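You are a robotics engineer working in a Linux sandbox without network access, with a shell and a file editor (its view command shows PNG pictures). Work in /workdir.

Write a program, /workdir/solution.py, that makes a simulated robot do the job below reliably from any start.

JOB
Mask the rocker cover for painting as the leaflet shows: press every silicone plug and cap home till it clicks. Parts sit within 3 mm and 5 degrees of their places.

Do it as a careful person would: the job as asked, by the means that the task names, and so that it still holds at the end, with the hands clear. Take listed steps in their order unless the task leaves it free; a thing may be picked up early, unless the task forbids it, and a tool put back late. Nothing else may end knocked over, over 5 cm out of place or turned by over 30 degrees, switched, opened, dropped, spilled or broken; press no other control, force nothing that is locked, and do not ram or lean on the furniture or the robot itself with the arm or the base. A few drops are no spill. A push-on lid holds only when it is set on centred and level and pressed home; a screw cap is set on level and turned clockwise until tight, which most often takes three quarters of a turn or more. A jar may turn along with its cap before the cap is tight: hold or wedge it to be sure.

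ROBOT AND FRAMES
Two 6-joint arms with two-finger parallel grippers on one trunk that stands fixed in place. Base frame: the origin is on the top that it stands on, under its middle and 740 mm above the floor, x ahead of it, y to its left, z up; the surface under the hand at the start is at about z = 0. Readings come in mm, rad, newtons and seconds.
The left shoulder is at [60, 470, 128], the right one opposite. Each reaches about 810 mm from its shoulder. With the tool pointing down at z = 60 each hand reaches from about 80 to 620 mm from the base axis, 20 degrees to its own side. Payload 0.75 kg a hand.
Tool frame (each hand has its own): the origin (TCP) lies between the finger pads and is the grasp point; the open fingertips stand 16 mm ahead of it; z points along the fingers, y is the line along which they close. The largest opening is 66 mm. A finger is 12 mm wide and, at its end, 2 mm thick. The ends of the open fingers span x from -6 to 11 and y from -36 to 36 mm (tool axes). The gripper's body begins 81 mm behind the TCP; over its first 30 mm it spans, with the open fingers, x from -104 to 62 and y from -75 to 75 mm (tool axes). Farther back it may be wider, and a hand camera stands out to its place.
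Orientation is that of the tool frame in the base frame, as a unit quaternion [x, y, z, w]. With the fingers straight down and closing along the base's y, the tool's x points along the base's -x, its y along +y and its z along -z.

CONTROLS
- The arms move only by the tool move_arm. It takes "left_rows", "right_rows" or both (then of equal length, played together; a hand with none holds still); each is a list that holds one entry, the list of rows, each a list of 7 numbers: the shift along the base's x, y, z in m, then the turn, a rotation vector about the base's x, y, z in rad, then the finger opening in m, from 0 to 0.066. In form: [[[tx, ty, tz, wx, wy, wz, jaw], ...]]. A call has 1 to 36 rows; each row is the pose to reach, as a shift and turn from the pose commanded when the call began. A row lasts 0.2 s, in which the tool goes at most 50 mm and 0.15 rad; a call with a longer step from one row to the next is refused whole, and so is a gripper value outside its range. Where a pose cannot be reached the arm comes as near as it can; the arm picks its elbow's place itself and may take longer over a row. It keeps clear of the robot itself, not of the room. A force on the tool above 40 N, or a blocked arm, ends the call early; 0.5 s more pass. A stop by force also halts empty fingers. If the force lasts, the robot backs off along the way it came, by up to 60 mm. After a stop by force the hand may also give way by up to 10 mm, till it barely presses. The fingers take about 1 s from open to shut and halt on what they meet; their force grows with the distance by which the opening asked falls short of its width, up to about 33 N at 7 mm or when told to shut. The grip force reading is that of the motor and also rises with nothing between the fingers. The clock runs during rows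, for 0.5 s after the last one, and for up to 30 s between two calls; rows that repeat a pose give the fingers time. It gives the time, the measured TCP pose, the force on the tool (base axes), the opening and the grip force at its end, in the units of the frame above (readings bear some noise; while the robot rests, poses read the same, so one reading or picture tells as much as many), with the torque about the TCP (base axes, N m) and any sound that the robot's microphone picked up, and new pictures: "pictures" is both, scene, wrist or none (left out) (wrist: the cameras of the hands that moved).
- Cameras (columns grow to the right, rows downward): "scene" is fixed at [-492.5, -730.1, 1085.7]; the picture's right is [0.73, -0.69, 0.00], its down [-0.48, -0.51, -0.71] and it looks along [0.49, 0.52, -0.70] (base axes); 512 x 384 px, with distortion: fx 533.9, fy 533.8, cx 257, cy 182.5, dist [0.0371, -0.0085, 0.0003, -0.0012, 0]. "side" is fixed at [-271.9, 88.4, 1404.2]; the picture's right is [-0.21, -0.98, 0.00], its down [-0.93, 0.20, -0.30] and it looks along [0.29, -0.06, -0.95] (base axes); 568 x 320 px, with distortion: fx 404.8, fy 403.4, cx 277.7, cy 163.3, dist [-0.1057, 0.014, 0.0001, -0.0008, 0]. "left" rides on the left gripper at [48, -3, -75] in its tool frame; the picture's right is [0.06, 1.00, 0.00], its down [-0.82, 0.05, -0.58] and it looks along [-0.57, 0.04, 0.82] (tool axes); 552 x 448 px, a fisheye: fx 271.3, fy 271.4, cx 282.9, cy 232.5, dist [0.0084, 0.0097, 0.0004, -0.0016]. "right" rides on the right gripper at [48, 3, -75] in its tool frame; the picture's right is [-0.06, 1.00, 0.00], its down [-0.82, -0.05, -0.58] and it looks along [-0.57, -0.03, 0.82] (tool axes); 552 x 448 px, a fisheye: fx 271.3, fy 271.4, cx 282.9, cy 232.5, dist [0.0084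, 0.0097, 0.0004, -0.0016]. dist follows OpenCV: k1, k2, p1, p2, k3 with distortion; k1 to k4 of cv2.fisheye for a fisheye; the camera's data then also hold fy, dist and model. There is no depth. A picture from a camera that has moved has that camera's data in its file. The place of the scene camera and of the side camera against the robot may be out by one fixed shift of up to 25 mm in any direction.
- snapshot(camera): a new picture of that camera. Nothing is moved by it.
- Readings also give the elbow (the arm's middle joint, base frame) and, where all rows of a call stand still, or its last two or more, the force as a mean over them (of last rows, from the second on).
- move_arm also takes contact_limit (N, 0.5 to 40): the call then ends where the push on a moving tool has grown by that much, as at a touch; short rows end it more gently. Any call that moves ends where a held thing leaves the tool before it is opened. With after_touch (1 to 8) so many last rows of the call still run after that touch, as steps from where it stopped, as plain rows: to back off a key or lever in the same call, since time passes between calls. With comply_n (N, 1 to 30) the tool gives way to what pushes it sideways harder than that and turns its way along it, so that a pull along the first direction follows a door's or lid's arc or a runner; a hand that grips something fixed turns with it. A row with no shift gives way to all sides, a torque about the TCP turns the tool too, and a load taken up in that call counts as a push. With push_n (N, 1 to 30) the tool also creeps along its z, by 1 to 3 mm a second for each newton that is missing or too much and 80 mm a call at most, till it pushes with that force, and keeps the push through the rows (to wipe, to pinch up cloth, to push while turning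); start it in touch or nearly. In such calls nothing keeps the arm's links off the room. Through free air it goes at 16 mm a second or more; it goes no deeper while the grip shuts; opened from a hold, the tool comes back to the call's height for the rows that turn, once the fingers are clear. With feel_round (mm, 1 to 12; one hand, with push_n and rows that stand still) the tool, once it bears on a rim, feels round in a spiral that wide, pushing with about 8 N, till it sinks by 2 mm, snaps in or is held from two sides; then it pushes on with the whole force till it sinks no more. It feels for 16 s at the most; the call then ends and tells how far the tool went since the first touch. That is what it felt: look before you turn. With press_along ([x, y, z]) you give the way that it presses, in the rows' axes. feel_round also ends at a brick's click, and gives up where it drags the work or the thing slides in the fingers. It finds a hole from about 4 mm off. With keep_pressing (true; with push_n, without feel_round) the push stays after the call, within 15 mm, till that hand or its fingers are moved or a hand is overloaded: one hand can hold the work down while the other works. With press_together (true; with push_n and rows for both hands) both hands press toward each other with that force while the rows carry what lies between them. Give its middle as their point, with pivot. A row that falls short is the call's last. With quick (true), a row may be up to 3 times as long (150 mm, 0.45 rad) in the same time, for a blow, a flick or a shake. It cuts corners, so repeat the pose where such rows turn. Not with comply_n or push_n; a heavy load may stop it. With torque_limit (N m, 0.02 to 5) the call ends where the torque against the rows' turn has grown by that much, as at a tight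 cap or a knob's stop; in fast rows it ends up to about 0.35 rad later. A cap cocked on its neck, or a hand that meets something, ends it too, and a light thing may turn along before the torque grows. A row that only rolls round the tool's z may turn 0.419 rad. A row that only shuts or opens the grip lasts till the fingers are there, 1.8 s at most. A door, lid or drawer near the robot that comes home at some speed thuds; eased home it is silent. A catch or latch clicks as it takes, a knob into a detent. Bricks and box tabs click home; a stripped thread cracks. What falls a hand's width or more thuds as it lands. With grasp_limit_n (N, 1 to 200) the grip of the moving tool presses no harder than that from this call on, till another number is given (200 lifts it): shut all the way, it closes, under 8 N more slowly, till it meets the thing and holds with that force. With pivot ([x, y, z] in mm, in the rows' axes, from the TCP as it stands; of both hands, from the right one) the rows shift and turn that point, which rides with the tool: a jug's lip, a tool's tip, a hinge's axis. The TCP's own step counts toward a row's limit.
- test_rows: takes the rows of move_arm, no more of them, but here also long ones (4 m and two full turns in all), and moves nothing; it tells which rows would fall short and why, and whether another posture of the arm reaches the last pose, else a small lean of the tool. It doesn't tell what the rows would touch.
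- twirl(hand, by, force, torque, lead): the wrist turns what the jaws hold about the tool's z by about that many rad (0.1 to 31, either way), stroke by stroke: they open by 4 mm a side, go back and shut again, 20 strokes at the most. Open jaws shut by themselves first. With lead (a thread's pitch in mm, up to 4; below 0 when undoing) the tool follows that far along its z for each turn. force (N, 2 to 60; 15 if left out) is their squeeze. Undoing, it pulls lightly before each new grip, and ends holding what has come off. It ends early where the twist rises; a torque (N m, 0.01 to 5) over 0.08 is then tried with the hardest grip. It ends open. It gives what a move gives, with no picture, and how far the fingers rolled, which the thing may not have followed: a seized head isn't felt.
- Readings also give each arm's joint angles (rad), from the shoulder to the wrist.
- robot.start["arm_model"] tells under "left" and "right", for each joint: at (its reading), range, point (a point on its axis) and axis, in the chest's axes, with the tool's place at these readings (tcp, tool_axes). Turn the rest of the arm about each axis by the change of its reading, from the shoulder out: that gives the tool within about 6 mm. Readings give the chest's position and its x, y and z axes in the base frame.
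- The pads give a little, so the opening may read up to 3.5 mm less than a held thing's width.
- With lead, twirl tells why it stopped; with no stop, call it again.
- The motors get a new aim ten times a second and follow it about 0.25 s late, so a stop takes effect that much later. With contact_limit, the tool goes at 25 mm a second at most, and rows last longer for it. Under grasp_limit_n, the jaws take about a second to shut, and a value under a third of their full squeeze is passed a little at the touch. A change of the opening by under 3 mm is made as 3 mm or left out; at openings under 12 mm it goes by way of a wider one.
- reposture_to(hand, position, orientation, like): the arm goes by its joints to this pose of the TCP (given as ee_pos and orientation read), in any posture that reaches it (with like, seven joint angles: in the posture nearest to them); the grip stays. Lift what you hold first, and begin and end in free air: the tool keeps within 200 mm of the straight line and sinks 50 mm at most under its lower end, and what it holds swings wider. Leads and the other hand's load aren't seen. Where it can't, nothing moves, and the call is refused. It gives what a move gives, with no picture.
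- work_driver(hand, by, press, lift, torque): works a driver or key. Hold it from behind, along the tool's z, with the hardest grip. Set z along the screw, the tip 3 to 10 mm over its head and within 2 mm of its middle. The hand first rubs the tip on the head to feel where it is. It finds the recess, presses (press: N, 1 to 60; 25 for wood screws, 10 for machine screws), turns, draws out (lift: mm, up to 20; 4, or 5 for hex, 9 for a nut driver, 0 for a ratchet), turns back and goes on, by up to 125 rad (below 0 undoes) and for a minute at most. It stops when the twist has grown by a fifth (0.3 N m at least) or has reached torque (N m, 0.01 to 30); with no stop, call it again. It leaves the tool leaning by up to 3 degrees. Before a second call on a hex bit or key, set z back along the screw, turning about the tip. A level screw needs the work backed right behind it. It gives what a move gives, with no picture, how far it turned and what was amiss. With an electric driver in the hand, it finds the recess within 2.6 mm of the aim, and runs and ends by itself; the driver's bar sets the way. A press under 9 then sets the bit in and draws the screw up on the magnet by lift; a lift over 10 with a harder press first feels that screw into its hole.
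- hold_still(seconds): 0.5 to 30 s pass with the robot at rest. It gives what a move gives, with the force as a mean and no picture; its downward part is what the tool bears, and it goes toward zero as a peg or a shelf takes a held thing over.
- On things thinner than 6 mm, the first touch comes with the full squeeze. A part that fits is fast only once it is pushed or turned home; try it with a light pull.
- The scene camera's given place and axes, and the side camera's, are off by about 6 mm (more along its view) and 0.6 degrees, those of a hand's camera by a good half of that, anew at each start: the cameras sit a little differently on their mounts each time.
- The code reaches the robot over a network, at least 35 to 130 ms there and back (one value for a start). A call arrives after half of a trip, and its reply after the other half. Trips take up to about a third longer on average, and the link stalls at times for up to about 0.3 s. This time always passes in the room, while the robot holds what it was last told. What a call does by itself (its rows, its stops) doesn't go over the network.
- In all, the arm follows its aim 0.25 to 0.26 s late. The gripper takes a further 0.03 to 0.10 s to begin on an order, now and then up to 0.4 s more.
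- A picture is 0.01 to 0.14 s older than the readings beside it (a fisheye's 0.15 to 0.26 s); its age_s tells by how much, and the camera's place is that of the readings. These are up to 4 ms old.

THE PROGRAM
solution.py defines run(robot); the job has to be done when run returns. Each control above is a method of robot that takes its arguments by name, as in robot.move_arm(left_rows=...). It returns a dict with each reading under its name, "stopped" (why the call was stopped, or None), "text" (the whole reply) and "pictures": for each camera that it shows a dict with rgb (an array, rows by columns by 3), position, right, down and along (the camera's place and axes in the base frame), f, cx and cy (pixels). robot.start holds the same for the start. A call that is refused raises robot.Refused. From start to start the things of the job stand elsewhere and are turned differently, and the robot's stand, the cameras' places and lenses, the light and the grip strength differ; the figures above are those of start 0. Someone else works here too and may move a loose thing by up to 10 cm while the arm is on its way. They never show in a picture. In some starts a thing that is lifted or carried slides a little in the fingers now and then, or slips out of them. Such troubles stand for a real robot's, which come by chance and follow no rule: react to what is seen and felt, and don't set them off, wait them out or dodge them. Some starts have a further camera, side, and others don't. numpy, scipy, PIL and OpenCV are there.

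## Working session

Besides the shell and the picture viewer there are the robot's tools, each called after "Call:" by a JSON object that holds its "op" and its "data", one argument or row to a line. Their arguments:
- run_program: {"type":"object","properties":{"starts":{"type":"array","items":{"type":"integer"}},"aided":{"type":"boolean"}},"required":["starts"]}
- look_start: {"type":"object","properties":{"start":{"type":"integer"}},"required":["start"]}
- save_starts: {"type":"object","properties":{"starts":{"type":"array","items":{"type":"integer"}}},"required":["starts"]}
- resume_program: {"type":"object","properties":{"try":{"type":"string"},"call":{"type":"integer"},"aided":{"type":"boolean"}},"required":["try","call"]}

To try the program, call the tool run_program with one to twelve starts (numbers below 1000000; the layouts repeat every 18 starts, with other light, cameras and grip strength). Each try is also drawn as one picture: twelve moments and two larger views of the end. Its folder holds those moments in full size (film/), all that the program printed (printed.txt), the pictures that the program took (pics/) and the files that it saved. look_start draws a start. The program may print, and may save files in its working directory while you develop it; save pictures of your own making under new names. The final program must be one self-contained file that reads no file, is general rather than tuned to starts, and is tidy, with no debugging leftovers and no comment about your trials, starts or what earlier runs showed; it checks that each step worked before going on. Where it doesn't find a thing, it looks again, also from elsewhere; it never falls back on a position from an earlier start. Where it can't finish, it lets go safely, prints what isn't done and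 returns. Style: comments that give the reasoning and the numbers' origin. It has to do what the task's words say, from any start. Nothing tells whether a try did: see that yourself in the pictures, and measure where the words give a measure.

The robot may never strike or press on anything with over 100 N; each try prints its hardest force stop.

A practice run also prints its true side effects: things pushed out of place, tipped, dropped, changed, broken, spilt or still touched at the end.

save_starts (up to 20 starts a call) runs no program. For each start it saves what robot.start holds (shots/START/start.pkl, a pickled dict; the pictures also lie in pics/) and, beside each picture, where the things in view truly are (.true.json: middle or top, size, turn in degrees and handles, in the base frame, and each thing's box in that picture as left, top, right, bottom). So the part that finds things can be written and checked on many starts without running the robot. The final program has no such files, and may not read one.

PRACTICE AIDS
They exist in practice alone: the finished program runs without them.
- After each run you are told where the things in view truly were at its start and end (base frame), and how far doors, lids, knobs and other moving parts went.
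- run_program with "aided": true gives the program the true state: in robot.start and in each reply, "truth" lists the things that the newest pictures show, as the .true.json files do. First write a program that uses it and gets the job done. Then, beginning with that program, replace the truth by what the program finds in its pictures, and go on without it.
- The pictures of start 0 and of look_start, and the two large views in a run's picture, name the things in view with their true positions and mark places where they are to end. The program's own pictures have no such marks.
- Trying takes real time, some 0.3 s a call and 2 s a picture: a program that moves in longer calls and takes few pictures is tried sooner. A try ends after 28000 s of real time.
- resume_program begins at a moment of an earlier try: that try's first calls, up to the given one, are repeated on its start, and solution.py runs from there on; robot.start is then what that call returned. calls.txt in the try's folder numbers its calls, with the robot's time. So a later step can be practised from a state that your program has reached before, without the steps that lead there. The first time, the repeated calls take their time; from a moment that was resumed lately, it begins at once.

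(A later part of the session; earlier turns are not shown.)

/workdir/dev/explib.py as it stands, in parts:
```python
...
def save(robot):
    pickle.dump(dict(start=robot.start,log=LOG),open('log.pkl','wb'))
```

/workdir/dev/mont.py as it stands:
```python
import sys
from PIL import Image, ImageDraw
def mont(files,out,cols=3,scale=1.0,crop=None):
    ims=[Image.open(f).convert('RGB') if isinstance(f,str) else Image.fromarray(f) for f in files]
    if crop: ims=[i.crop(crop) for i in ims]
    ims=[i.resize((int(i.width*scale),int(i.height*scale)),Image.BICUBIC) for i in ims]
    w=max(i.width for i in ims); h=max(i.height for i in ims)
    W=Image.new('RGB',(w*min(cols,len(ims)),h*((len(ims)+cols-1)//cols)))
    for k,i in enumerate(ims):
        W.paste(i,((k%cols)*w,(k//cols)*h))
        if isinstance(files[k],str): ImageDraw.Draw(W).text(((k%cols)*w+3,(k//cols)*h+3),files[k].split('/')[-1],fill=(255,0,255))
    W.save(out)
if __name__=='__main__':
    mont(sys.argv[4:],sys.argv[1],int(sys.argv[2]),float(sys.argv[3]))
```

View /workdir/v/a.png

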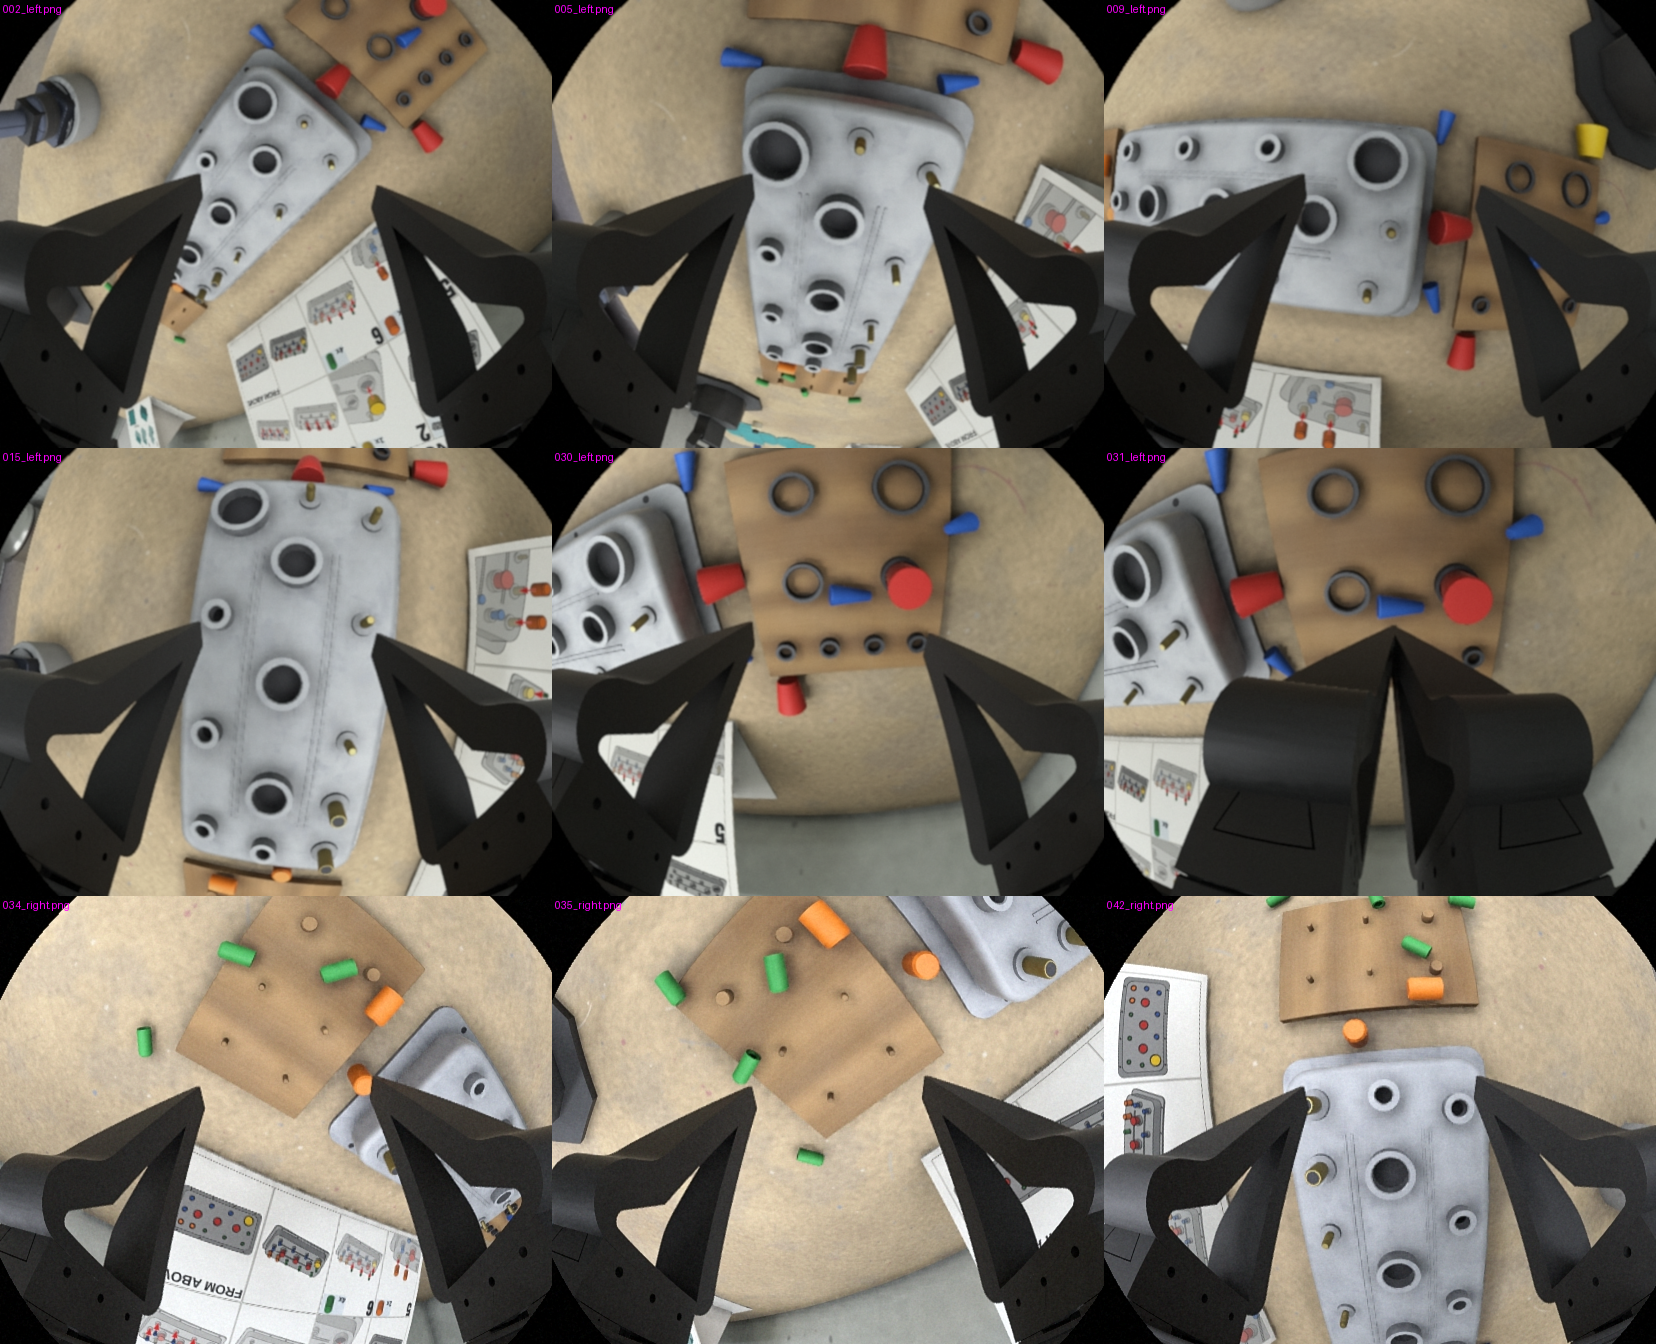

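```bash
cd /workdir/runs/003_start7/pics; python3 -c "
from PIL import Image
W=Image.new('RGB',(1500,1000))
W.paste(Image.open('042_right.png').crop((160,60,400,420)).resize((666,1000),Image.BICUBIC),(0,0))
W.paste(Image.open('062_right.png').crop((120,0,520,200)).resize((834,417),Image.BICUBIC),(666,0))
W.paste(Image.open('035_right.png').crop((90,0,520,300)).resize((834,582),Image.BICUBIC),(666,417))
W.save('/workdir/v/a.png')
W=Image.new('RGB',(1500,500))
for k,(f,b) in enumerate([('000_scene.png',(290,30,460,200)),('037_scene.png',(330,180,500,350)),('031_scene.png',(100,0,270,170))]):
    W.paste(Image.open(f).crop(b).resize((500,500),Image.BICUBIC).point(lambda v:255*(v/255)**0.6),(500*k,0))
W.save('/workdir/v/b.png')
"
```

```text
(no output)
```

View /workdir/v/a.png

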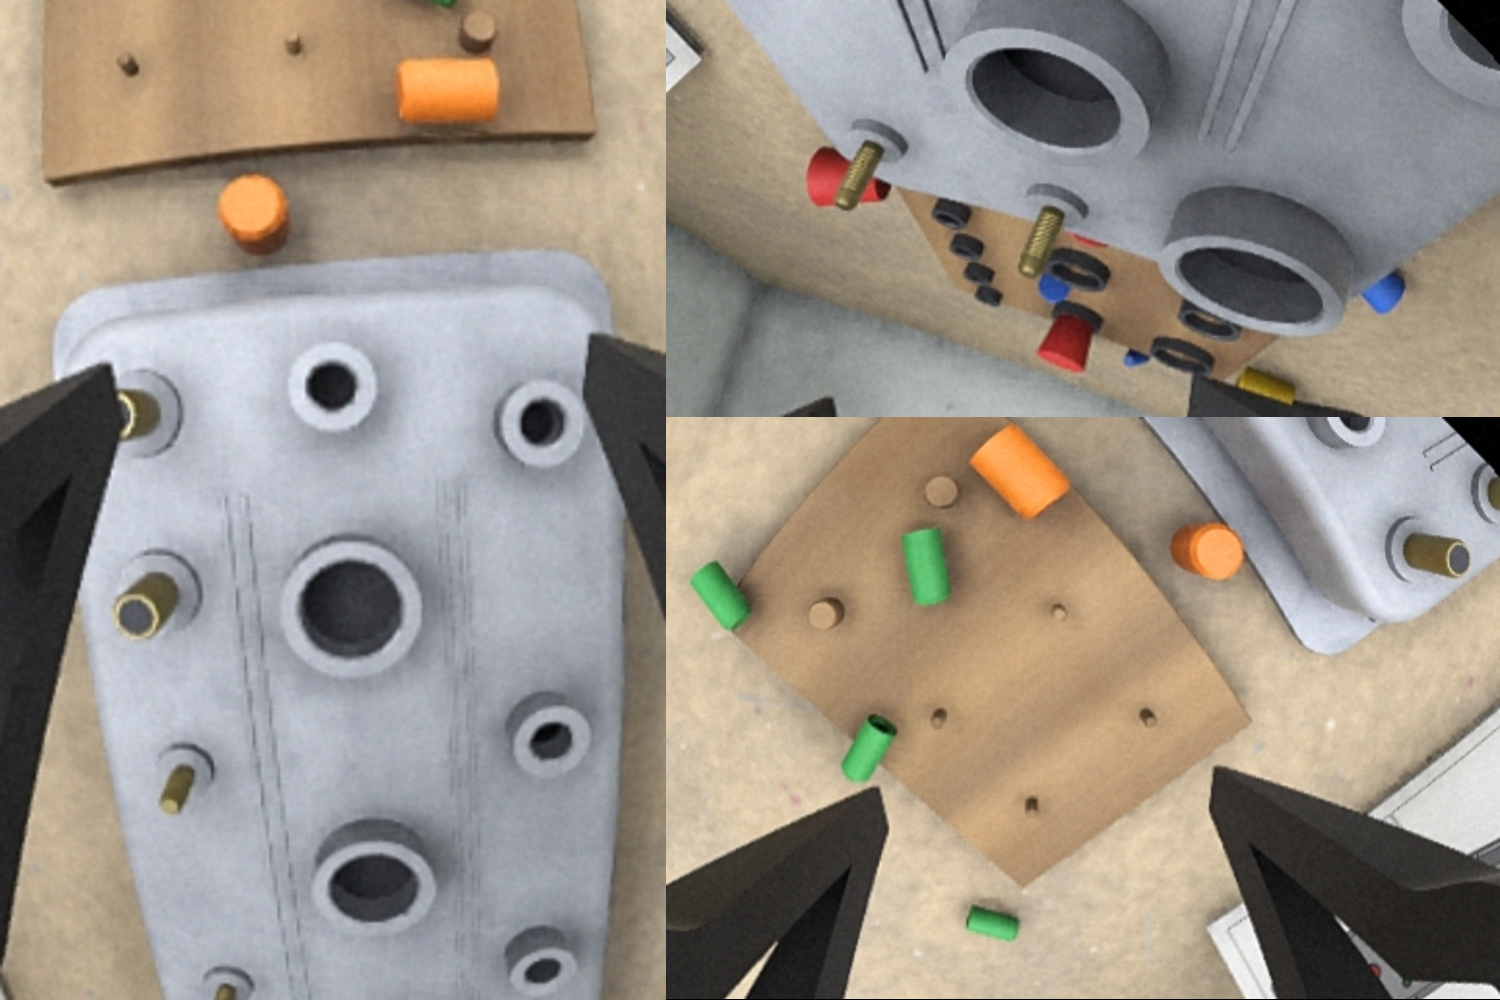

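View /workdir/v/b.png

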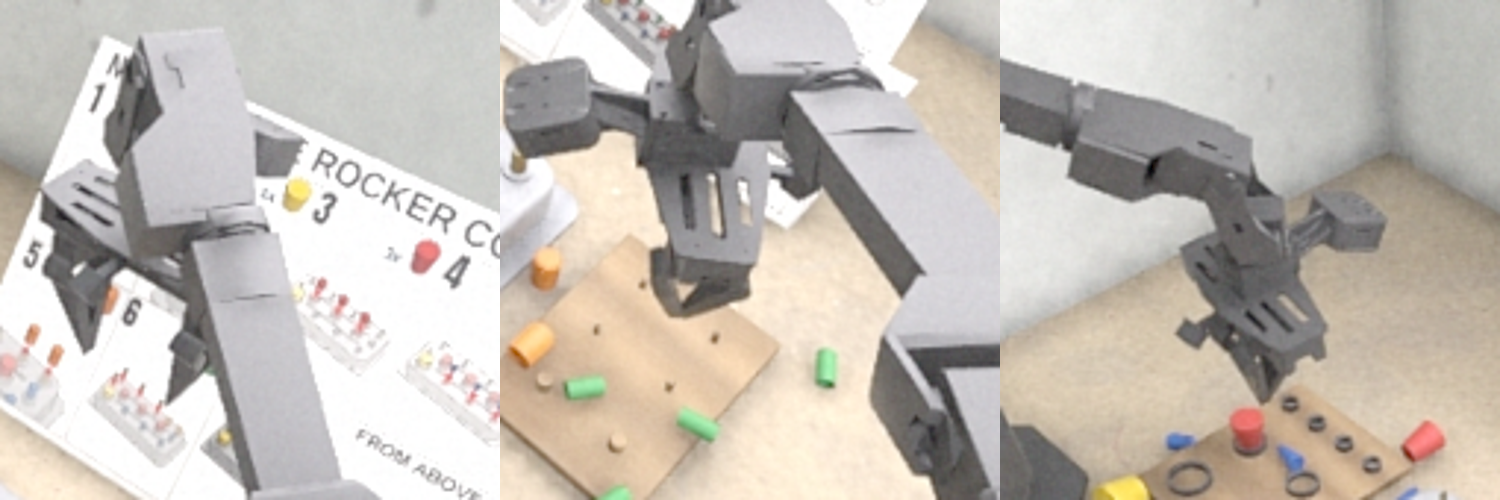

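```bash
cd /workdir; cat > dev/geo.py <<'EOF'
import numpy as np, cv2, pickle
from scipy.spatial.transform import Rotation as Rot
from scipy.optimize import least_squares
from scipy import ndimage as ndi
def proj(pic,Pc):
    k=pic['dist']; x,y,z=Pc[...,0],Pc[...,1],Pc[...,2]
    r=np.hypot(x,y)+1e-9; th=np.arctan2(r,z); t2=th*th
    s=th*(1+t2*(k[0]+t2*(k[1]+t2*(k[2]+t2*k[3]))))/r
    return np.stack([pic['cx']+pic['f']*s*x,pic['cy']+pic['fy']*s*y],-1)
def unproj(pic,uv):
    k=pic['dist']; x=(uv[...,0]-pic['cx'])/pic['f']; y=(uv[...,1]-pic['cy'])/pic['fy']
    rd=np.hypot(x,y)+1e-9; th=rd.copy()
    for _ in range(6):
        t2=th*th; th=rd/(1+t2*(k[0]+t2*(k[1]+t2*(k[2]+t2*k[3]))))
    s=np.sin(th)/rd
    return np.stack([s*x,s*y,np.cos(th)],-1)
def campose(pic):
    R=np.stack([pic['right'],pic['down'],pic['along']],1).astype(float)
    U,_,V=np.linalg.svd(R)
    return U@V,np.array(pic['position'],float)
def views(run):
    L=pickle.load(open(run+'/log.pkl','rb')); out=[]
    for i,e in enumerate(L['log']):
        d=e['d']
        if e['hand'] in d.get('pictures',{}):
            out.append(dict(i=i,hand=e['hand'],pic=d['pictures'][e['hand']],d=d,tag=e.get('tag'),e=e))
    return L['start'],out
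EOF
cat > dev/ba0.py <<'EOF'
from geo import *
st,V=views('../runs/003_start7')
from PIL import Image
def find(name):
    a=np.array(Image.open(f'../runs/003_start7/pics/{name}.png').convert('RGB'))
    return [v for v in V if v['pic']['rgb'].shape==a.shape and np.abs(v['pic']['rgb'].astype(int)-a).mean()<0.5][0]
lab={
'015_left':dict(F=(241,59),W1=(296,112),W2=(282,236),W3=(268,350),T1=(216,166),T2=(205,286),T3=(203,381),T4=(262,405),S1=(311,40),S2=(377,64),S3=(370,173),S4=(351,301),B1=(338,372),B2=(326,418)),
'002_left':dict(F=(255,102),W1=(264,160),W2=(220,213),T1=(205,162),S1=(304,124),S2=(331,164),S3=(279,214),S4=(237,259),B1=(216,282)),
'005_left':dict(F=(225,155),W1=(287,222),W2=(272,301),W3=(265,349),T1=(216,254),T2=(219,317),T3=(221,355),T4=(261,368),S1=(308,150),S2=(386,185),S3=(345,281),S4=(318,339),B1=(307,364)),
'009_left':dict(F=(273,161),T1=(164,148),T2=(81,148),T3=(25,150),W3=(47,204),T4=(12,201),S1=(287,233),S2=(262,299)),
'042_right':dict(T4=(279.5,199),T3=(355,212),W3=(286,279),T2=(358,326),W2=(294.5,379),T1=(355,409),B1=(209.5,282),S4=(221,350),S3=(239,425)),
}
names=['F','W1','W2','W3','T1','T2','T3','T4','S1','S2','S3','S4','B1','B2']
vs=[find(n) for n in lab]
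c=np.array([270,40,0.])
R,p=campose(vs[0]['pic']); X0=[]
for n in names:
    d=R@unproj(vs[0]['pic'],np.array(lab['015_left'][n],float)); z=50 if n[0] in 'FWT' else 62
    X0.append(p+d*(z-p[2])/d[2])
X0=np.array(X0)
def res(x):
    X=x[:42].reshape(14,3); r=[]
    for k,(v,l) in enumerate(zip(vs,lab.values())):
        R,p=campose(v['pic']); e=x[42+6*k:48+6*k]
        R=Rot.from_rotvec(e[:3]).as_matrix()@R; p=p+e[3:]
        for n,uv in l.items(): r+=list(proj(v['pic'],(X[names.index(n)]-p)@R)-uv)
        r+=list(e[:3]/0.05)+list(e[3:]/8)
    r+=list((X[1:4,2]-X[1:4,2].mean())*5)+list((X[4:8,2]-X[4:8,2].mean())*5)+list((X[8:12,2]-X[8:12,2].mean())*5)
    return np.array(r)
s=least_squares(res,np.r_[X0.ravel(),np.zeros(30)],loss='soft_l1')
print(np.sqrt(np.mean(s.fun**2)))
for n,X in zip(names,s.x[:42].reshape(14,3)-c): print(n,X.round(1))
for k in range(5): print((s.x[42+6*k:45+6*k]*57.3).round(1),s.x[45+6*k:48+6*k].round(1))
EOF
cd dev; python3 ba0.py
```

```text
0.6133753720337932
F [-40.9 110.7  57.1]
W1 [-1.9 71.6 57.6]
W2 [-5.3 -4.6 57.5]
W3 [ -8.3 -80.7  57.5]
T1 [-48.8  35.5  56.4]
T2 [-52.2 -40.8  56.4]
T3 [ -55.7 -116.4   56.4]
T4 [ -10.5 -130.4   56.4]
S1 [  4.2 121.8  65.7]
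S2 [ 48.2 108.9  65.7]
S3 [42.8 35.8 65.7]
S4 [ 39.1 -39.3  65.8]
B1 [ 37.  -87.   67.9]
B2 [  39.9 -148.6   46.3]
[1.1 4.2 0.7] [5.5 5.2 2.3]
[1.1 1.  3.6] [-6.3  3.3  1.6]
[-0.1  4.8  1.9] [ 3.3 -4.7 -2.6]
[-1.   2.4  0.4] [ 5.2 -3.2  3.3]
[ 1.3 -1.  -3.3] [-13.9  -0.5  -5.1]
```

```bash
cd /workdir/dev; cat > cov0.py <<'EOF'
from geo import *
import itertools
names=['F','W1','W2','W3','T1','T2','T3','T4','S1','S2','S3','S4','B1','B2']
XY=np.array([[-40.9,110.7],[-1.9,71.6],[-5.3,-4.6],[-8.3,-80.7],[-48.8,35.5],[-52.2,-40.8],[-55.7,-116.4],[-10.5,-130.4],[4.2,121.8],[48.2,108.9],[42.8,35.8],[39.1,-39.3],[37,-87],[35,-128]])-[-5.3,-4.6]
a=np.arctan2(6.4,152.3); XY=XY@np.array([[np.cos(a),np.sin(a)],[-np.sin(a),np.cos(a)]])
RH=np.array([16,12,12,12,5.5,5.5,5.5,5.5])
def blobs(pic):
    rgb=pic['rgb'].astype(np.float32); g=cv2.GaussianBlur(rgb.mean(2),(0,0),0.8)
    out=[]
    for t in range(40,190,12):
        cs,_=cv2.findContours((g<t).astype(np.uint8),cv2.RETR_LIST,cv2.CHAIN_APPROX_NONE)
        for c in cs:
            if not 12<=len(c)<400 or cv2.contourArea(c,True)>0: continue
            (x,y),(a,b),ang=cv2.fitEllipse(c); A=cv2.contourArea(c)
            if not (a>0.3*b and abs(A/(np.pi*a*b/4+1e-6)-1)<0.08): continue
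            P=c[:,0].astype(np.float32); D=P-(x,y); D/=np.linalg.norm(D,axis=1,keepdims=True)+1e-6
            o=(P+D*max(2,0.08*b)).round().astype(int); i=(P-D*1.5).round().astype(int)
            if o.min()<0 or o[:,0].max()>=g.shape[1] or o[:,1].max()>=g.shape[0]: continue
            ro=rgb[o[:,1],o[:,0]]; m=ro.mean(0)
            con=np.percentile(ro.mean(1),20)/(g[i[:,1].clip(0,447),i[:,0].clip(0,551)].mean()+5)
            if con<1.35 or m[0]>1.2*m[2]: continue
            out.append((con,x,y,P))
    out.sort(key=lambda o:-o[0]); keep=[]
    for o in out:
        if all(np.hypot(o[1]-k[1],o[2]-k[2])>0.25*len(k[3])/3.14+3 for k in keep): keep.append(o)
    return keep
def coarse(pic,R,p,c):
    B=blobs(pic); C=[];Rad=[];rays=[]
    for _,x,y,P in B:
        d=unproj(pic,P)@R.T
        if d[:,2].max()>-0.1: continue
        Q=p+d*((55-p[2])/d[:,2])[:,None]; q=(Q.max(0)+Q.min(0))/2
        C.append(q[:2]); Rad.append(np.linalg.norm(Q-q,axis=1).mean()); rays.append(proj(pic,(q-p)@R))
    C=np.array(C);Rad=np.array(Rad);rays=np.array(rays); best=None
    M=XY[:8,0]+1j*XY[:8,1]
    if len(C)<3: return None
    Z=C[:,0]+1j*C[:,1]
    ok=np.abs(np.log(Rad[:,None]/RH[None]))<0.4
    for i,j in itertools.combinations(range(len(Z)),2):
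        for a in np.where(ok[i])[0]:
            for b in np.where(ok[j])[0]:
                if a==b: continue
                s=(Z[i]-Z[j])/(M[a]-M[b])
                if abs(np.log(abs(s)))>0.3 or abs(np.angle(s))>0.35: continue
                W=Z[i]+s*(M-M[a]); D=np.abs(Z[:,None]-W[None])+1e3*~ok
                if abs(W[2]-c[0]-1j*c[1])>60: continue
                sc=np.maximum(0,1-D.min(0)/18).sum()
                if best is None or sc>best[0]: best=(sc,[(D[:,m].argmin(),m) for m in range(8) if D[:,m].min()<18])
    if best is None or len(best[1])<3: return None
    I,Mi=np.array(best[1]).T; X=np.c_[XY[Mi]+c[:2],np.full(len(Mi),55.)]
    def res(e):
        return np.r_[(proj(pic,(X-p-e[3:])@(Rot.from_rotvec(e[:3]).as_matrix()@R))-rays[I]).ravel(),e[:3]/0.08,e[3:]/15]
    s=least_squares(res,np.zeros(6),loss='soft_l1')
    return Rot.from_rotvec(s.x[:3]).as_matrix()@R,p+s.x[3:],len(I),np.sqrt(np.mean(s.fun[:-6]**2))
if __name__=='__main__':
    print(XY.round(1))
    st,V=views('../runs/003_start7'); c=np.array([270,40,0.]); out=[]
    for v in V:
        R,p=campose(v['pic']); r=coarse(v['pic'],R,p,c)
        if r: print(v['i'],v['hand'],r[2],round(r[3],2),(Rot.from_matrix(r[0]@R.T).as_rotvec()*57.3).round(1),(r[1]-p).round(1)); v['R'],v['p']=r[0],r[1]-c; v['n']=r[2]; out.append(v)
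        else: print(v['i'],None)
    pickle.dump(out,open('v7.pkl','wb'))
EOF
python3 cov0.py
```

```text
[[-4.040e+01  1.137e+02]
 [ 2.000e-01  7.630e+01]
 [ 0.000e+00  0.000e+00]
 [ 2.000e-01 -7.620e+01]
 [-4.510e+01  3.820e+01]
 [-4.530e+01 -3.810e+01]
 [-4.570e+01 -1.138e+02]
 [ 1.000e-01 -1.259e+02]
 [ 4.200e+00  1.267e+02]
 [ 4.870e+01  1.156e+02]
 [ 4.640e+01  4.240e+01]
 [ 4.580e+01 -3.280e+01]
 [ 4.570e+01 -8.060e+01]
 [ 4.540e+01 -1.216e+02]]
1 left 3 0.44 [0.3 2.3 5.9] [-2.4 10.2 -6. ]
2 left 3 0.28 [-1.3  2.9  3.8] [ 0.3 -0.4 -8.6]
3 left 5 0.27 [-0.4  6.   4.1] [ 4.8  0.6 -6.7]
4 left 5 0.21 [-0.5  5.   4.5] [ 8.3  6.  -7.9]
5 left 6 0.32 [-0.6  6.5  3.4] [14.4  0.8 -3.2]
6 left 5 0.37 [-0.7  5.   2.8] [13.3  0.  -0.9]
7 None
8 left 4 0.12 [0.9 1.4 3.6] [-3.2  6.2 -3.7]
9 left 6 0.29 [0.2 5.3 3.7] [ 5.9  8.9 -2.6]
10 left 8 0.4 [0.6 3.8 3.1] [ 8.8 11.6 -1.1]
11 left 8 0.46 [-0.   4.3  3.1] [11.2  8.8 -0.4]
12 left 5 0.46 [-0.1  1.4  1.9] [4.8 9.4 3.2]
13 left 4 0.23 [0.2 6.2 5. ] [12.7  6.2 -4.6]
14 left 5 0.25 [-1.   2.   3.4] [ 5.2 18.6  0.8]
15 left 3 0.36 [1.2 2.1 3.2] [ 2.7 13.4  1.5]
16 left 4 0.25 [1.3 3.  2.1] [ 4.4 16.  -2.4]
17 left 4 0.17 [ 0.  -0.5  4. ] [ 6.2 14.1 -6.5]
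18 left 7 0.35 [0.6 4.  2.2] [15.8 15.1  0.5]
19 left 4 0.32 [-0.3  4.1  5.6] [16.2 12.3 -4.3]
20 left 4 0.25 [-1.9  5.2  3. ] [ 11.3 -15.3  -8.4]
21 None
22 None
24 right 3 0.07 [ 0.7 -0.2 -4.1] [ 0.3  5.4 -1.2]
25 None
26 None
27 right 3 0.36 [  4.6 -11.2 -16.5] [-75.6 -25.1   2.6]
29 right 5 0.18 [ 0.6  1.8 -0.9] [ 3.7  5.7 -6.5]
30 right 8 0.37 [ 0.4  1.  -1.1] [ 1.   7.6 -6.1]
31 right 6 0.33 [ 0.7  0.1 -1. ] [-0.5  5.7 -7.4]
32 right 7 0.47 [ 0.6  0.3 -0.7] [-1.5  6.2 -5.8]
33 right 6 0.3 [ 0.4  0.2 -1.1] [ 0.7  6.  -7.4]
34 right 7 0.33 [ 0.6  1.3 -0.8] [ 0.9  8.7 -4.1]
35 right 5 0.23 [ 0.9  0.8 -1. ] [ 1.5 -0.1 -7.9]
36 right 5 0.46 [ 0.5  0.  -1.2] [-1.8  1.2 -6.8]
37 right 6 0.52 [ 0.7  0.  -0.9] [-1.2  2.  -6.4]
38 right 4 0.37 [ 0.7  0.6 -0.1] [-1.1  1.3 -5.4]
39 right 7 0.47 [ 0.2 -0.2 -1.1] [ 0.6  2.  -7.7]
40 right 4 0.62 [ 0.8  1.5 -0.7] [-0.2  4.1 -5.1]
41 None
42 None
43 None
44 None
45 right 4 0.74 [ 0.5  0.8 -1.2] [ 2.4 -2.  -6.7]
46 None
```

```bash
cd /workdir/dev; cat > ba1.py <<'EOF'
from cov0 import *
from scipy.sparse import lil_matrix
import sys
V=[v for v in pickle.load(open('v7.pkl','rb')) if v['n']>=4 or v['i'] in (1,2)]
keys=['rF','oF','zF','rW','oW','zW','rT','oT','zT','rS','zS','rB','zB','pS','zpS','pB','zpB','fx0','fx1','fy0','fy1','zf']
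par=dict(rF=16,oF=21,zF=55,rW=12,oW=17,zW=55,rT=5.5,oT=10,zT=54,rS=2.7,zS=64,rB=5,zB=66,pS=7,zpS=46,pB=10,zpB=46,fx0=-86,fx1=86,fy0=-170,fy1=170,zf=3)
def chans(pic):
    rgb=pic['rgb'].astype(np.float32); g=rgb.mean(2)
    dark=(cv2.GaussianBlur(rgb.max(2),(0,0),1.5)<62).astype(np.uint8)
    dark=cv2.morphologyEx(dark,cv2.MORPH_OPEN,np.ones((5,5),np.uint8))
    n,lab=cv2.connectedComponents(dark); b=np.unique(np.r_[lab[-1],lab[:,0],lab[:,-1],lab[0]]); m=np.isin(lab,b[b>0])
    m=cv2.dilate(m.astype(np.uint8),np.ones((9,9),np.uint8))
    return [cv2.GaussianBlur(g,(0,0),0.7),cv2.GaussianBlur(2*(rgb[...,0]*.5+rgb[...,1]*.5-rgb[...,2]),(0,0),0.7)],m
def samples(par,XY,p):
    P=[];N=[];T=[];CH=[];POL=[];ID=[]
    def ring(i,r,z,n,ch,pol,tag):
        a=np.arange(n)*2*np.pi/n; u=np.c_[np.cos(a),np.sin(a),0*a]
        P.append(np.r_[XY[i],z]+r*u);N.append(u);T.append(np.c_[-u[:,1],u[:,0],0*a]);CH.append(np.full(n,ch));POL.append(np.full(n,pol));ID.append(np.full(n,tag*100+i))
    for i,nm in enumerate(names):
        k=nm[0]
        if k in 'FWT':
            n=24 if k!='T' else 12
            ring(i,par['r'+k],par['z'+k],n,0,1,0); ring(i,par['o'+k],par['z'+k],n,0,-1,1)
        else:
            ring(i,par['p'+k],par['zp'+k],10,0,-1,2)
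            d=XY[i]-p[:2]; D=np.linalg.norm(d); d=d/D; r=par['r'+k]; s=min(0.99,r/D); 
            for sg in (1,-1):
                u=np.r_[sg*np.array([-d[1],d[0]])*np.sqrt(1-s*s)-d*s,0]
                z=np.linspace(par['zp'+k]+4,par['z'+k]-3,4)
                P.append(np.c_[np.tile(XY[i],(4,1)),z]+r*u);N.append(np.tile(u,(4,1)));T.append(np.tile([0,0,1.],(4,1)));CH.append(np.full(4,1));POL.append(np.full(4,-1));ID.append(np.full(4,300+i))
            a=np.arctan2(d[1],d[0])+np.linspace(-.7,.7,3); u=np.c_[np.cos(a),np.sin(a),0*a]
            P.append(np.r_[XY[i],par['z'+k]]+(r-0.4*(k=='S'))*u);N.append(u);T.append(np.c_[-u[:,1],u[:,0],0*a]);CH.append(np.full(3,1));POL.append(np.full(3,-1));ID.append(np.full(3,400+i))
    for k,(key,ax,sg) in enumerate([('fx0',0,-1),('fx1',0,1),('fy0',1,-1),('fy1',1,1)]):
        t=np.linspace(-140,140,12) if ax==0 else np.linspace(-60,60,8); Q=np.zeros((len(t),3)); Q[:,ax]=par[key]; Q[:,1-ax]=t
        Q[:,2]=par['zf']
        u=np.zeros(3);u[ax]=sg; w=np.zeros(3); w[1-ax]=1
        P.append(Q);N.append(np.tile(u,(len(t),1)));T.append(np.tile(w,(len(t),1)));CH.append(np.full(len(t),1));POL.append(np.full(len(t),1));ID.append(np.full(len(t),500+k))
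    return [np.concatenate(a) for a in (P,N,T,CH,POL,ID)]
def measure(v,par,XY,w):
    pic=v['pic'];R,p=v['R'],v['p']; P,N,T,CH,POL,ID=samples(par,XY,p)
    uv=proj(pic,(P-p)@R); t=proj(pic,(P+.1*T-p)@R)-uv; n0=proj(pic,(P+.1*N-p)@R)-uv
    n=np.c_[-t[:,1],t[:,0]]; n/=np.linalg.norm(n,axis=1,keepdims=True)+1e-9; n*=np.sign((n*n0).sum(1))[:,None]
    s=np.arange(-w-1,w+1.01,0.5); Q=uv[:,None]+n[:,None]*s[None,:,None]; Qf=Q.astype(np.float32)
    pr=np.where(CH[:,None]==0,*[cv2.remap(c,Qf[...,0],Qf[...,1],cv2.INTER_CUBIC) for c in v['ch']])
    bad=cv2.remap(v['m'],Qf[...,0],Qf[...,1],cv2.INTER_NEAREST,borderValue=1).any(1)
    G=(pr[:,2:]-pr[:,:-2])*POL[:,None]; k=G[:,1:-1].argmax(1)+1; r=np.arange(len(k))
    a,b,c=G[r,k-1],G[r,k],G[r,k+1]; off=s[k+1]+0.5*np.clip((a-c)/(2*(a-2*b+c)-1e-6),-1,1)
    ok=~bad&(b>5)&(b>=a)&(b>=c)&(np.linalg.norm(t,axis=1)>0.02)
    # flange must be on the near side
    fl=ID>=500; ok&=~fl|(((p-P)*N).sum(1)>-0.2*p[2])
    return ok,uv+n*off[:,None],n,np.minimum(1,b/15),ID
for v in V: v['ch'],v['m']=chans(v['pic'])
for it,w in enumerate([5,4,3,2,2,2]):
    Ms=[measure(v,par,XY,w) for v in V]; nk=len(keys)
    def unpack(x): return dict(zip(keys,x[:nk])),x[nk:nk+28].reshape(14,2)
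    def res(x):
        pa,xy=unpack(x); r=[]
        for k,(v,(ok,q,n,wt,ID)) in enumerate(zip(V,Ms)):
            e=x[nk+28+6*k:nk+34+6*k]; p=v['p']+e[3:]; R=Rot.from_rotvec(e[:3]/200).as_matrix()@v['R']
            P=samples(pa,xy,p)[0]; r.append((((proj(v['pic'],(P-p)@R)-q)*n).sum(1)*wt)[ok])
        r.append(100*np.array([pa['fx0']+86,pa['fx1']-86,pa['fy0']+pa['fy1'],pa['zB']-67,xy[1,0]-xy[3,0]]))
        r[-1][:2]=[100*(pa['fx0']+pa['fx1']),100*(pa['fy1']-pa['fy0']-340)]
        r.append((x-x0)*0.02)
        return np.concatenate(r)
    x0=np.r_[[par[k] for k in keys],XY.ravel(),np.zeros(6*len(V))]
    m=len(res(x0)); S=lil_matrix((m,len(x0)),dtype=int); S[:,:nk+28]=1; o=0
    for k,M in enumerate(Ms): S[o:o+M[0].sum(),nk+28+6*k:nk+34+6*k]=1; o+=M[0].sum()
    for j in range(len(x0)): S[m-len(x0)+j,j]=1
    from scipy.optimize._numdiff import approx_derivative, group_columns
    g=group_columns(S); x=x0.copy()
    for _ in range(4):
        r=res(x); J=approx_derivative(res,x,method='2-point',abs_step=1e-3,sparsity=(S,g)).toarray(); W=1/(1+(r/(0.25*w))**2); W[o:]=1
        x-=np.linalg.solve(J.T@(J*W[:,None]),J.T@(W*r))
    par,XY=unpack(x); r=res(x)
    for k,v in enumerate(V):
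        e=x[nk+28+6*k:nk+34+6*k]; v['p']=v['p']+e[3:]; v['R']=Rot.from_rotvec(e[:3]/200).as_matrix()@v['R']
    print(it,o,np.median(np.abs(r[:o])))
print({k:round(float(x),2) for k,x in par.items()}); 
for n,q in zip(names,XY): print(n,q.round(2))
ids=np.concatenate([M[4][M[0]] for M in Ms])//100
for t in range(6): print(t,(ids==t).sum(),np.median(np.abs(r[:o][ids==t])))
pickle.dump((par,XY,[{k:x for k,x in v.items() if k not in('ch','m')} for v in V]),open('ba7.pkl','wb'))
ims=[]
for v in [v for v in V if v['i'] in (3,30,32,45)]:
    im=cv2.resize(v['pic']['rgb'],None,fx=2,fy=2,interpolation=cv2.INTER_CUBIC); P=samples(par,XY,v['p'])[0]
    for u in proj(v['pic'],(P-v['p'])@v['R']): cv2.circle(im,(int((u[0]*2+.5)*16),int((u[1]*2+.5)*16)),14,(255,0,0),-1,cv2.LINE_AA,4)
    ims.append(im[:700,200:950])
from mont import mont; mont(ims,'../v/a.png',2)
EOF
time python3 ba1.py
```

```text
0 8132 0.22906912705875754
1 8100 0.21667756364209217
2 8099 0.2095263810865325
3 8115 0.20616999375427908
4 8106 0.20370942246767165
5 8111 0.20402121183706357
{'rF': 15.25, 'oF': 19.67, 'zF': 56.11, 'rW': 11.44, 'oW': 15.78, 'zW': 55.78, 'rT': 5.15, 'oT': 9.56, 'zT': 54.92, 'rS': 2.62, 'zS': 64.12, 'rB': 5.32, 'zB': 67.0, 'pS': 6.82, 'zpS': 47.29, 'pB': 9.69, 'zpB': 47.21, 'fx0': -82.05, 'fx1': 82.05, 'fy0': -170.0, 'fy1': 170.0, 'zf': 20.02}
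F [-43.55 116.05]
W1 [-1.35 77.76]
W2 [-1.36  1.14]
W3 [ -1.35 -75.4 ]
T1 [-47.35  39.38]
T2 [-47.27 -37.18]
T3 [ -47.25 -113.65]
T4 [  -1.36 -125.12]
S1 [  2.5  129.51]
S2 [ 46.63 118.03]
S3 [44.65 44.23]
S4 [ 44.6  -32.37]
B1 [ 44.54 -80.14]
B2 [  44.56 -123.21]
0 3170 0.2530688503106753
1 2946 0.1717698117749616
2 646 0.1412748661528239
3 990 0.2625282325868643
4 295 0.17245268044506357
5 64 0.3776908855682533
real	1m7.766s
user	1m10.184s
sys	0m0.361s
```

View /workdir/v/a.png

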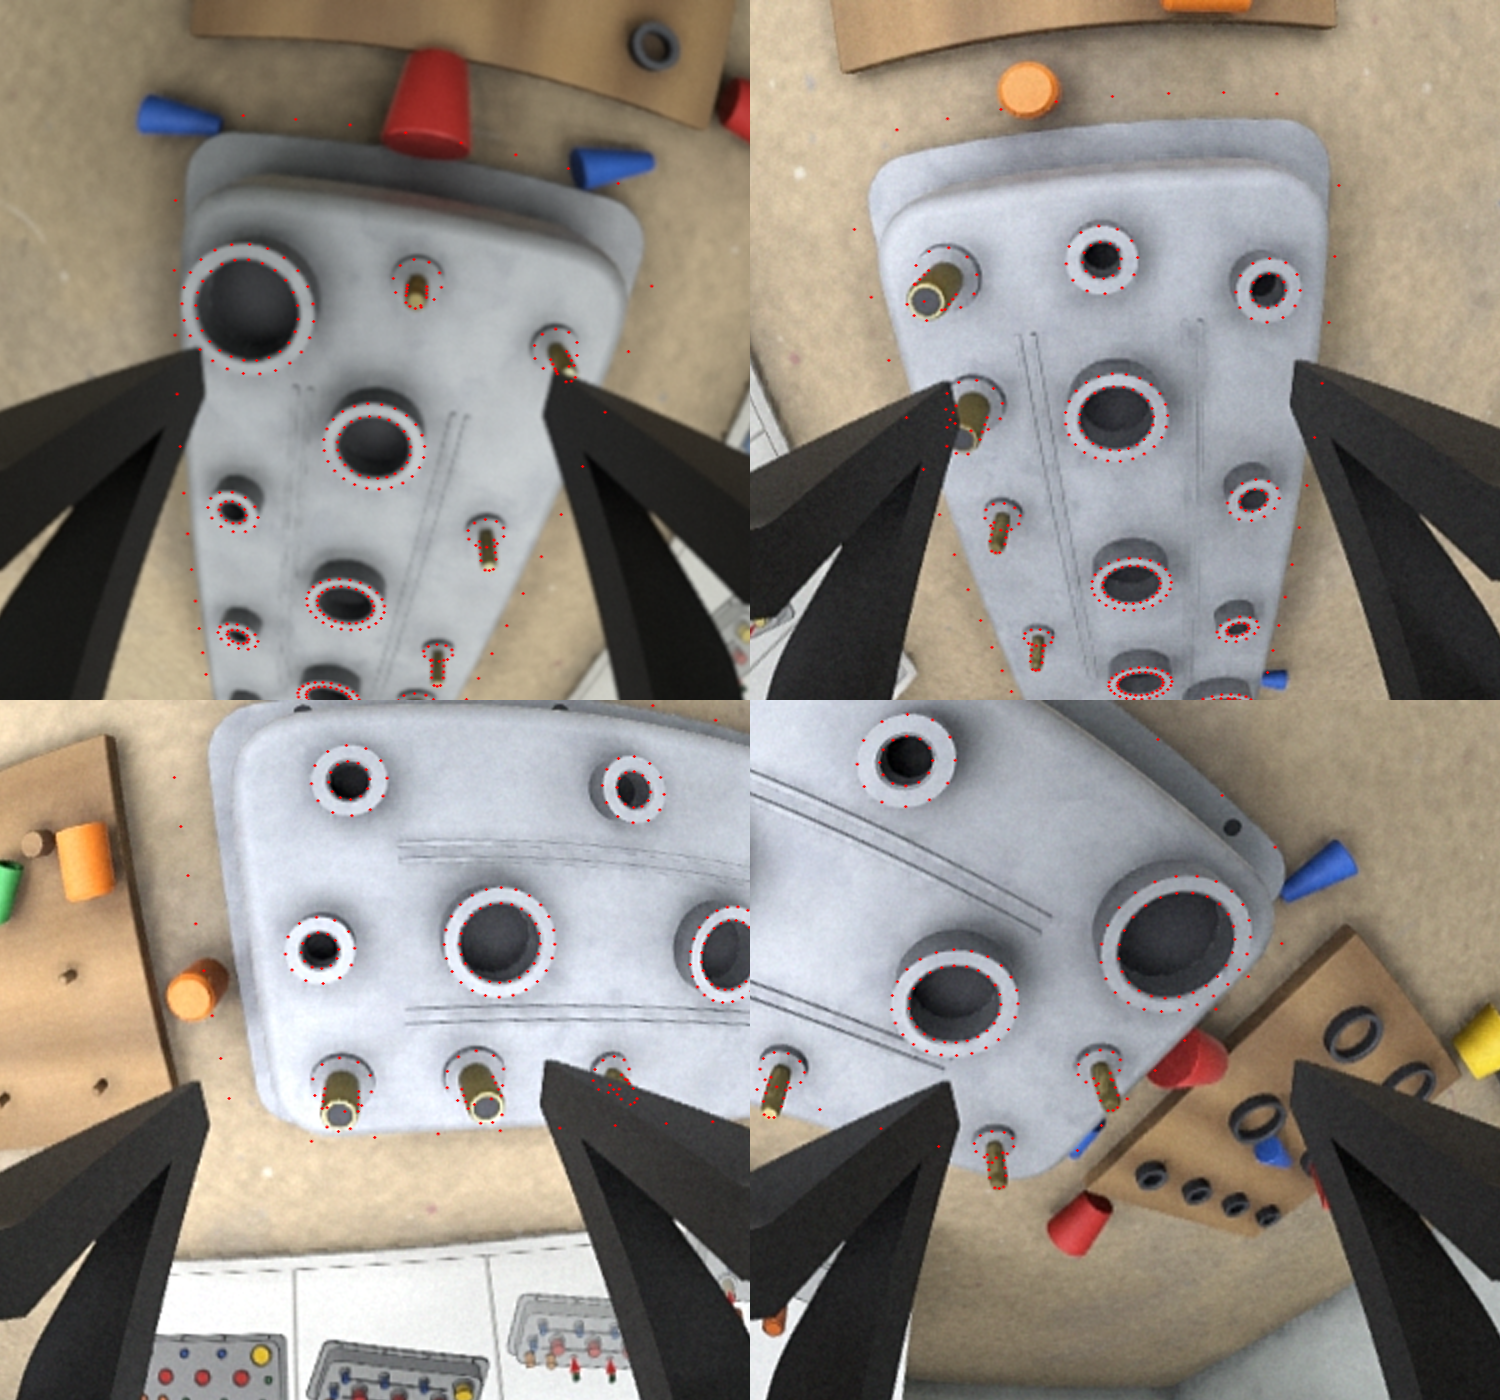

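```bash
cd /workdir/dev; python3 - <<'EOF'
s=open('ba1.py').read()
s=s.replace("def chans(pic):","""par,XY,V=pickle.load(open('ba7.pkl','rb')); sc=80/76.58; o=np.array([-1.35,1.16,67])
for k in keys: par[k]=(par[k]-67)*sc+67 if k[0]=='z' else par[k]*sc
par.update(fx0=-86,fx1=86,fy0=-170,fy1=170,zf=3); XY=(XY-o[:2])*sc
for v in V: v['p']=(v['p']-o)*sc+[0,0,67]
def chans(pic):""",1)
s=s.replace("r[-1][:2]=[100*(pa['fx0']+pa['fx1']),100*(pa['fy1']-pa['fy0']-340)]","r[-1][:3]=[100*xy[2,0],100*xy[2,1],100*(xy[1,1]-xy[3,1]-160)]")
s=s.replace("[5,4,3,2,2,2]","[4,3,2]").replace("open('ba7.pkl','wb')","open('ba7b.pkl','wb')")
open('ba2.py','w').write(s)
EOF
time python3 ba2.py
```

```text
0 8105 0.2147556072791136
1 8137 0.21026913459394442
2 8156 0.2027632596409526
{'rF': 15.93, 'oF': 20.56, 'zF': 55.65, 'rW': 11.94, 'oW': 16.48, 'zW': 55.29, 'rT': 5.38, 'oT': 9.98, 'zT': 54.37, 'rS': 2.73, 'zS': 64.0, 'rB': 5.56, 'zB': 67.0, 'pS': 7.15, 'zpS': 46.46, 'pB': 10.12, 'zpB': 46.36, 'fx0': -86.2, 'fx1': 86.0, 'fy0': -169.7, 'fy1': 170.24, 'zf': 4.56}
F [-44.08 120.07]
W1 [1.000e-02 8.006e+01]
W2 [0. 0.]
W3 [ 1.000e-02 -7.994e+01]
T1 [-48.05  39.96]
T2 [-47.95 -40.03]
T3 [ -47.9  -119.88]
T4 [   0.   -131.86]
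S1 [  4.03 134.12]
S2 [ 50.15 122.15]
S3 [48.07 45.02]
S4 [ 48.03 -34.99]
B1 [ 47.95 -84.87]
B2 [  47.97 -129.86]
0 3170 0.24953713140057832
1 2939 0.1718343639835675
2 645 0.14326415666887263
3 990 0.25919531496381276
4 296 0.1779219435880814
5 116 0.14806721707422407
real	0m36.941s
user	0m38.124s
sys	0m0.316s
```

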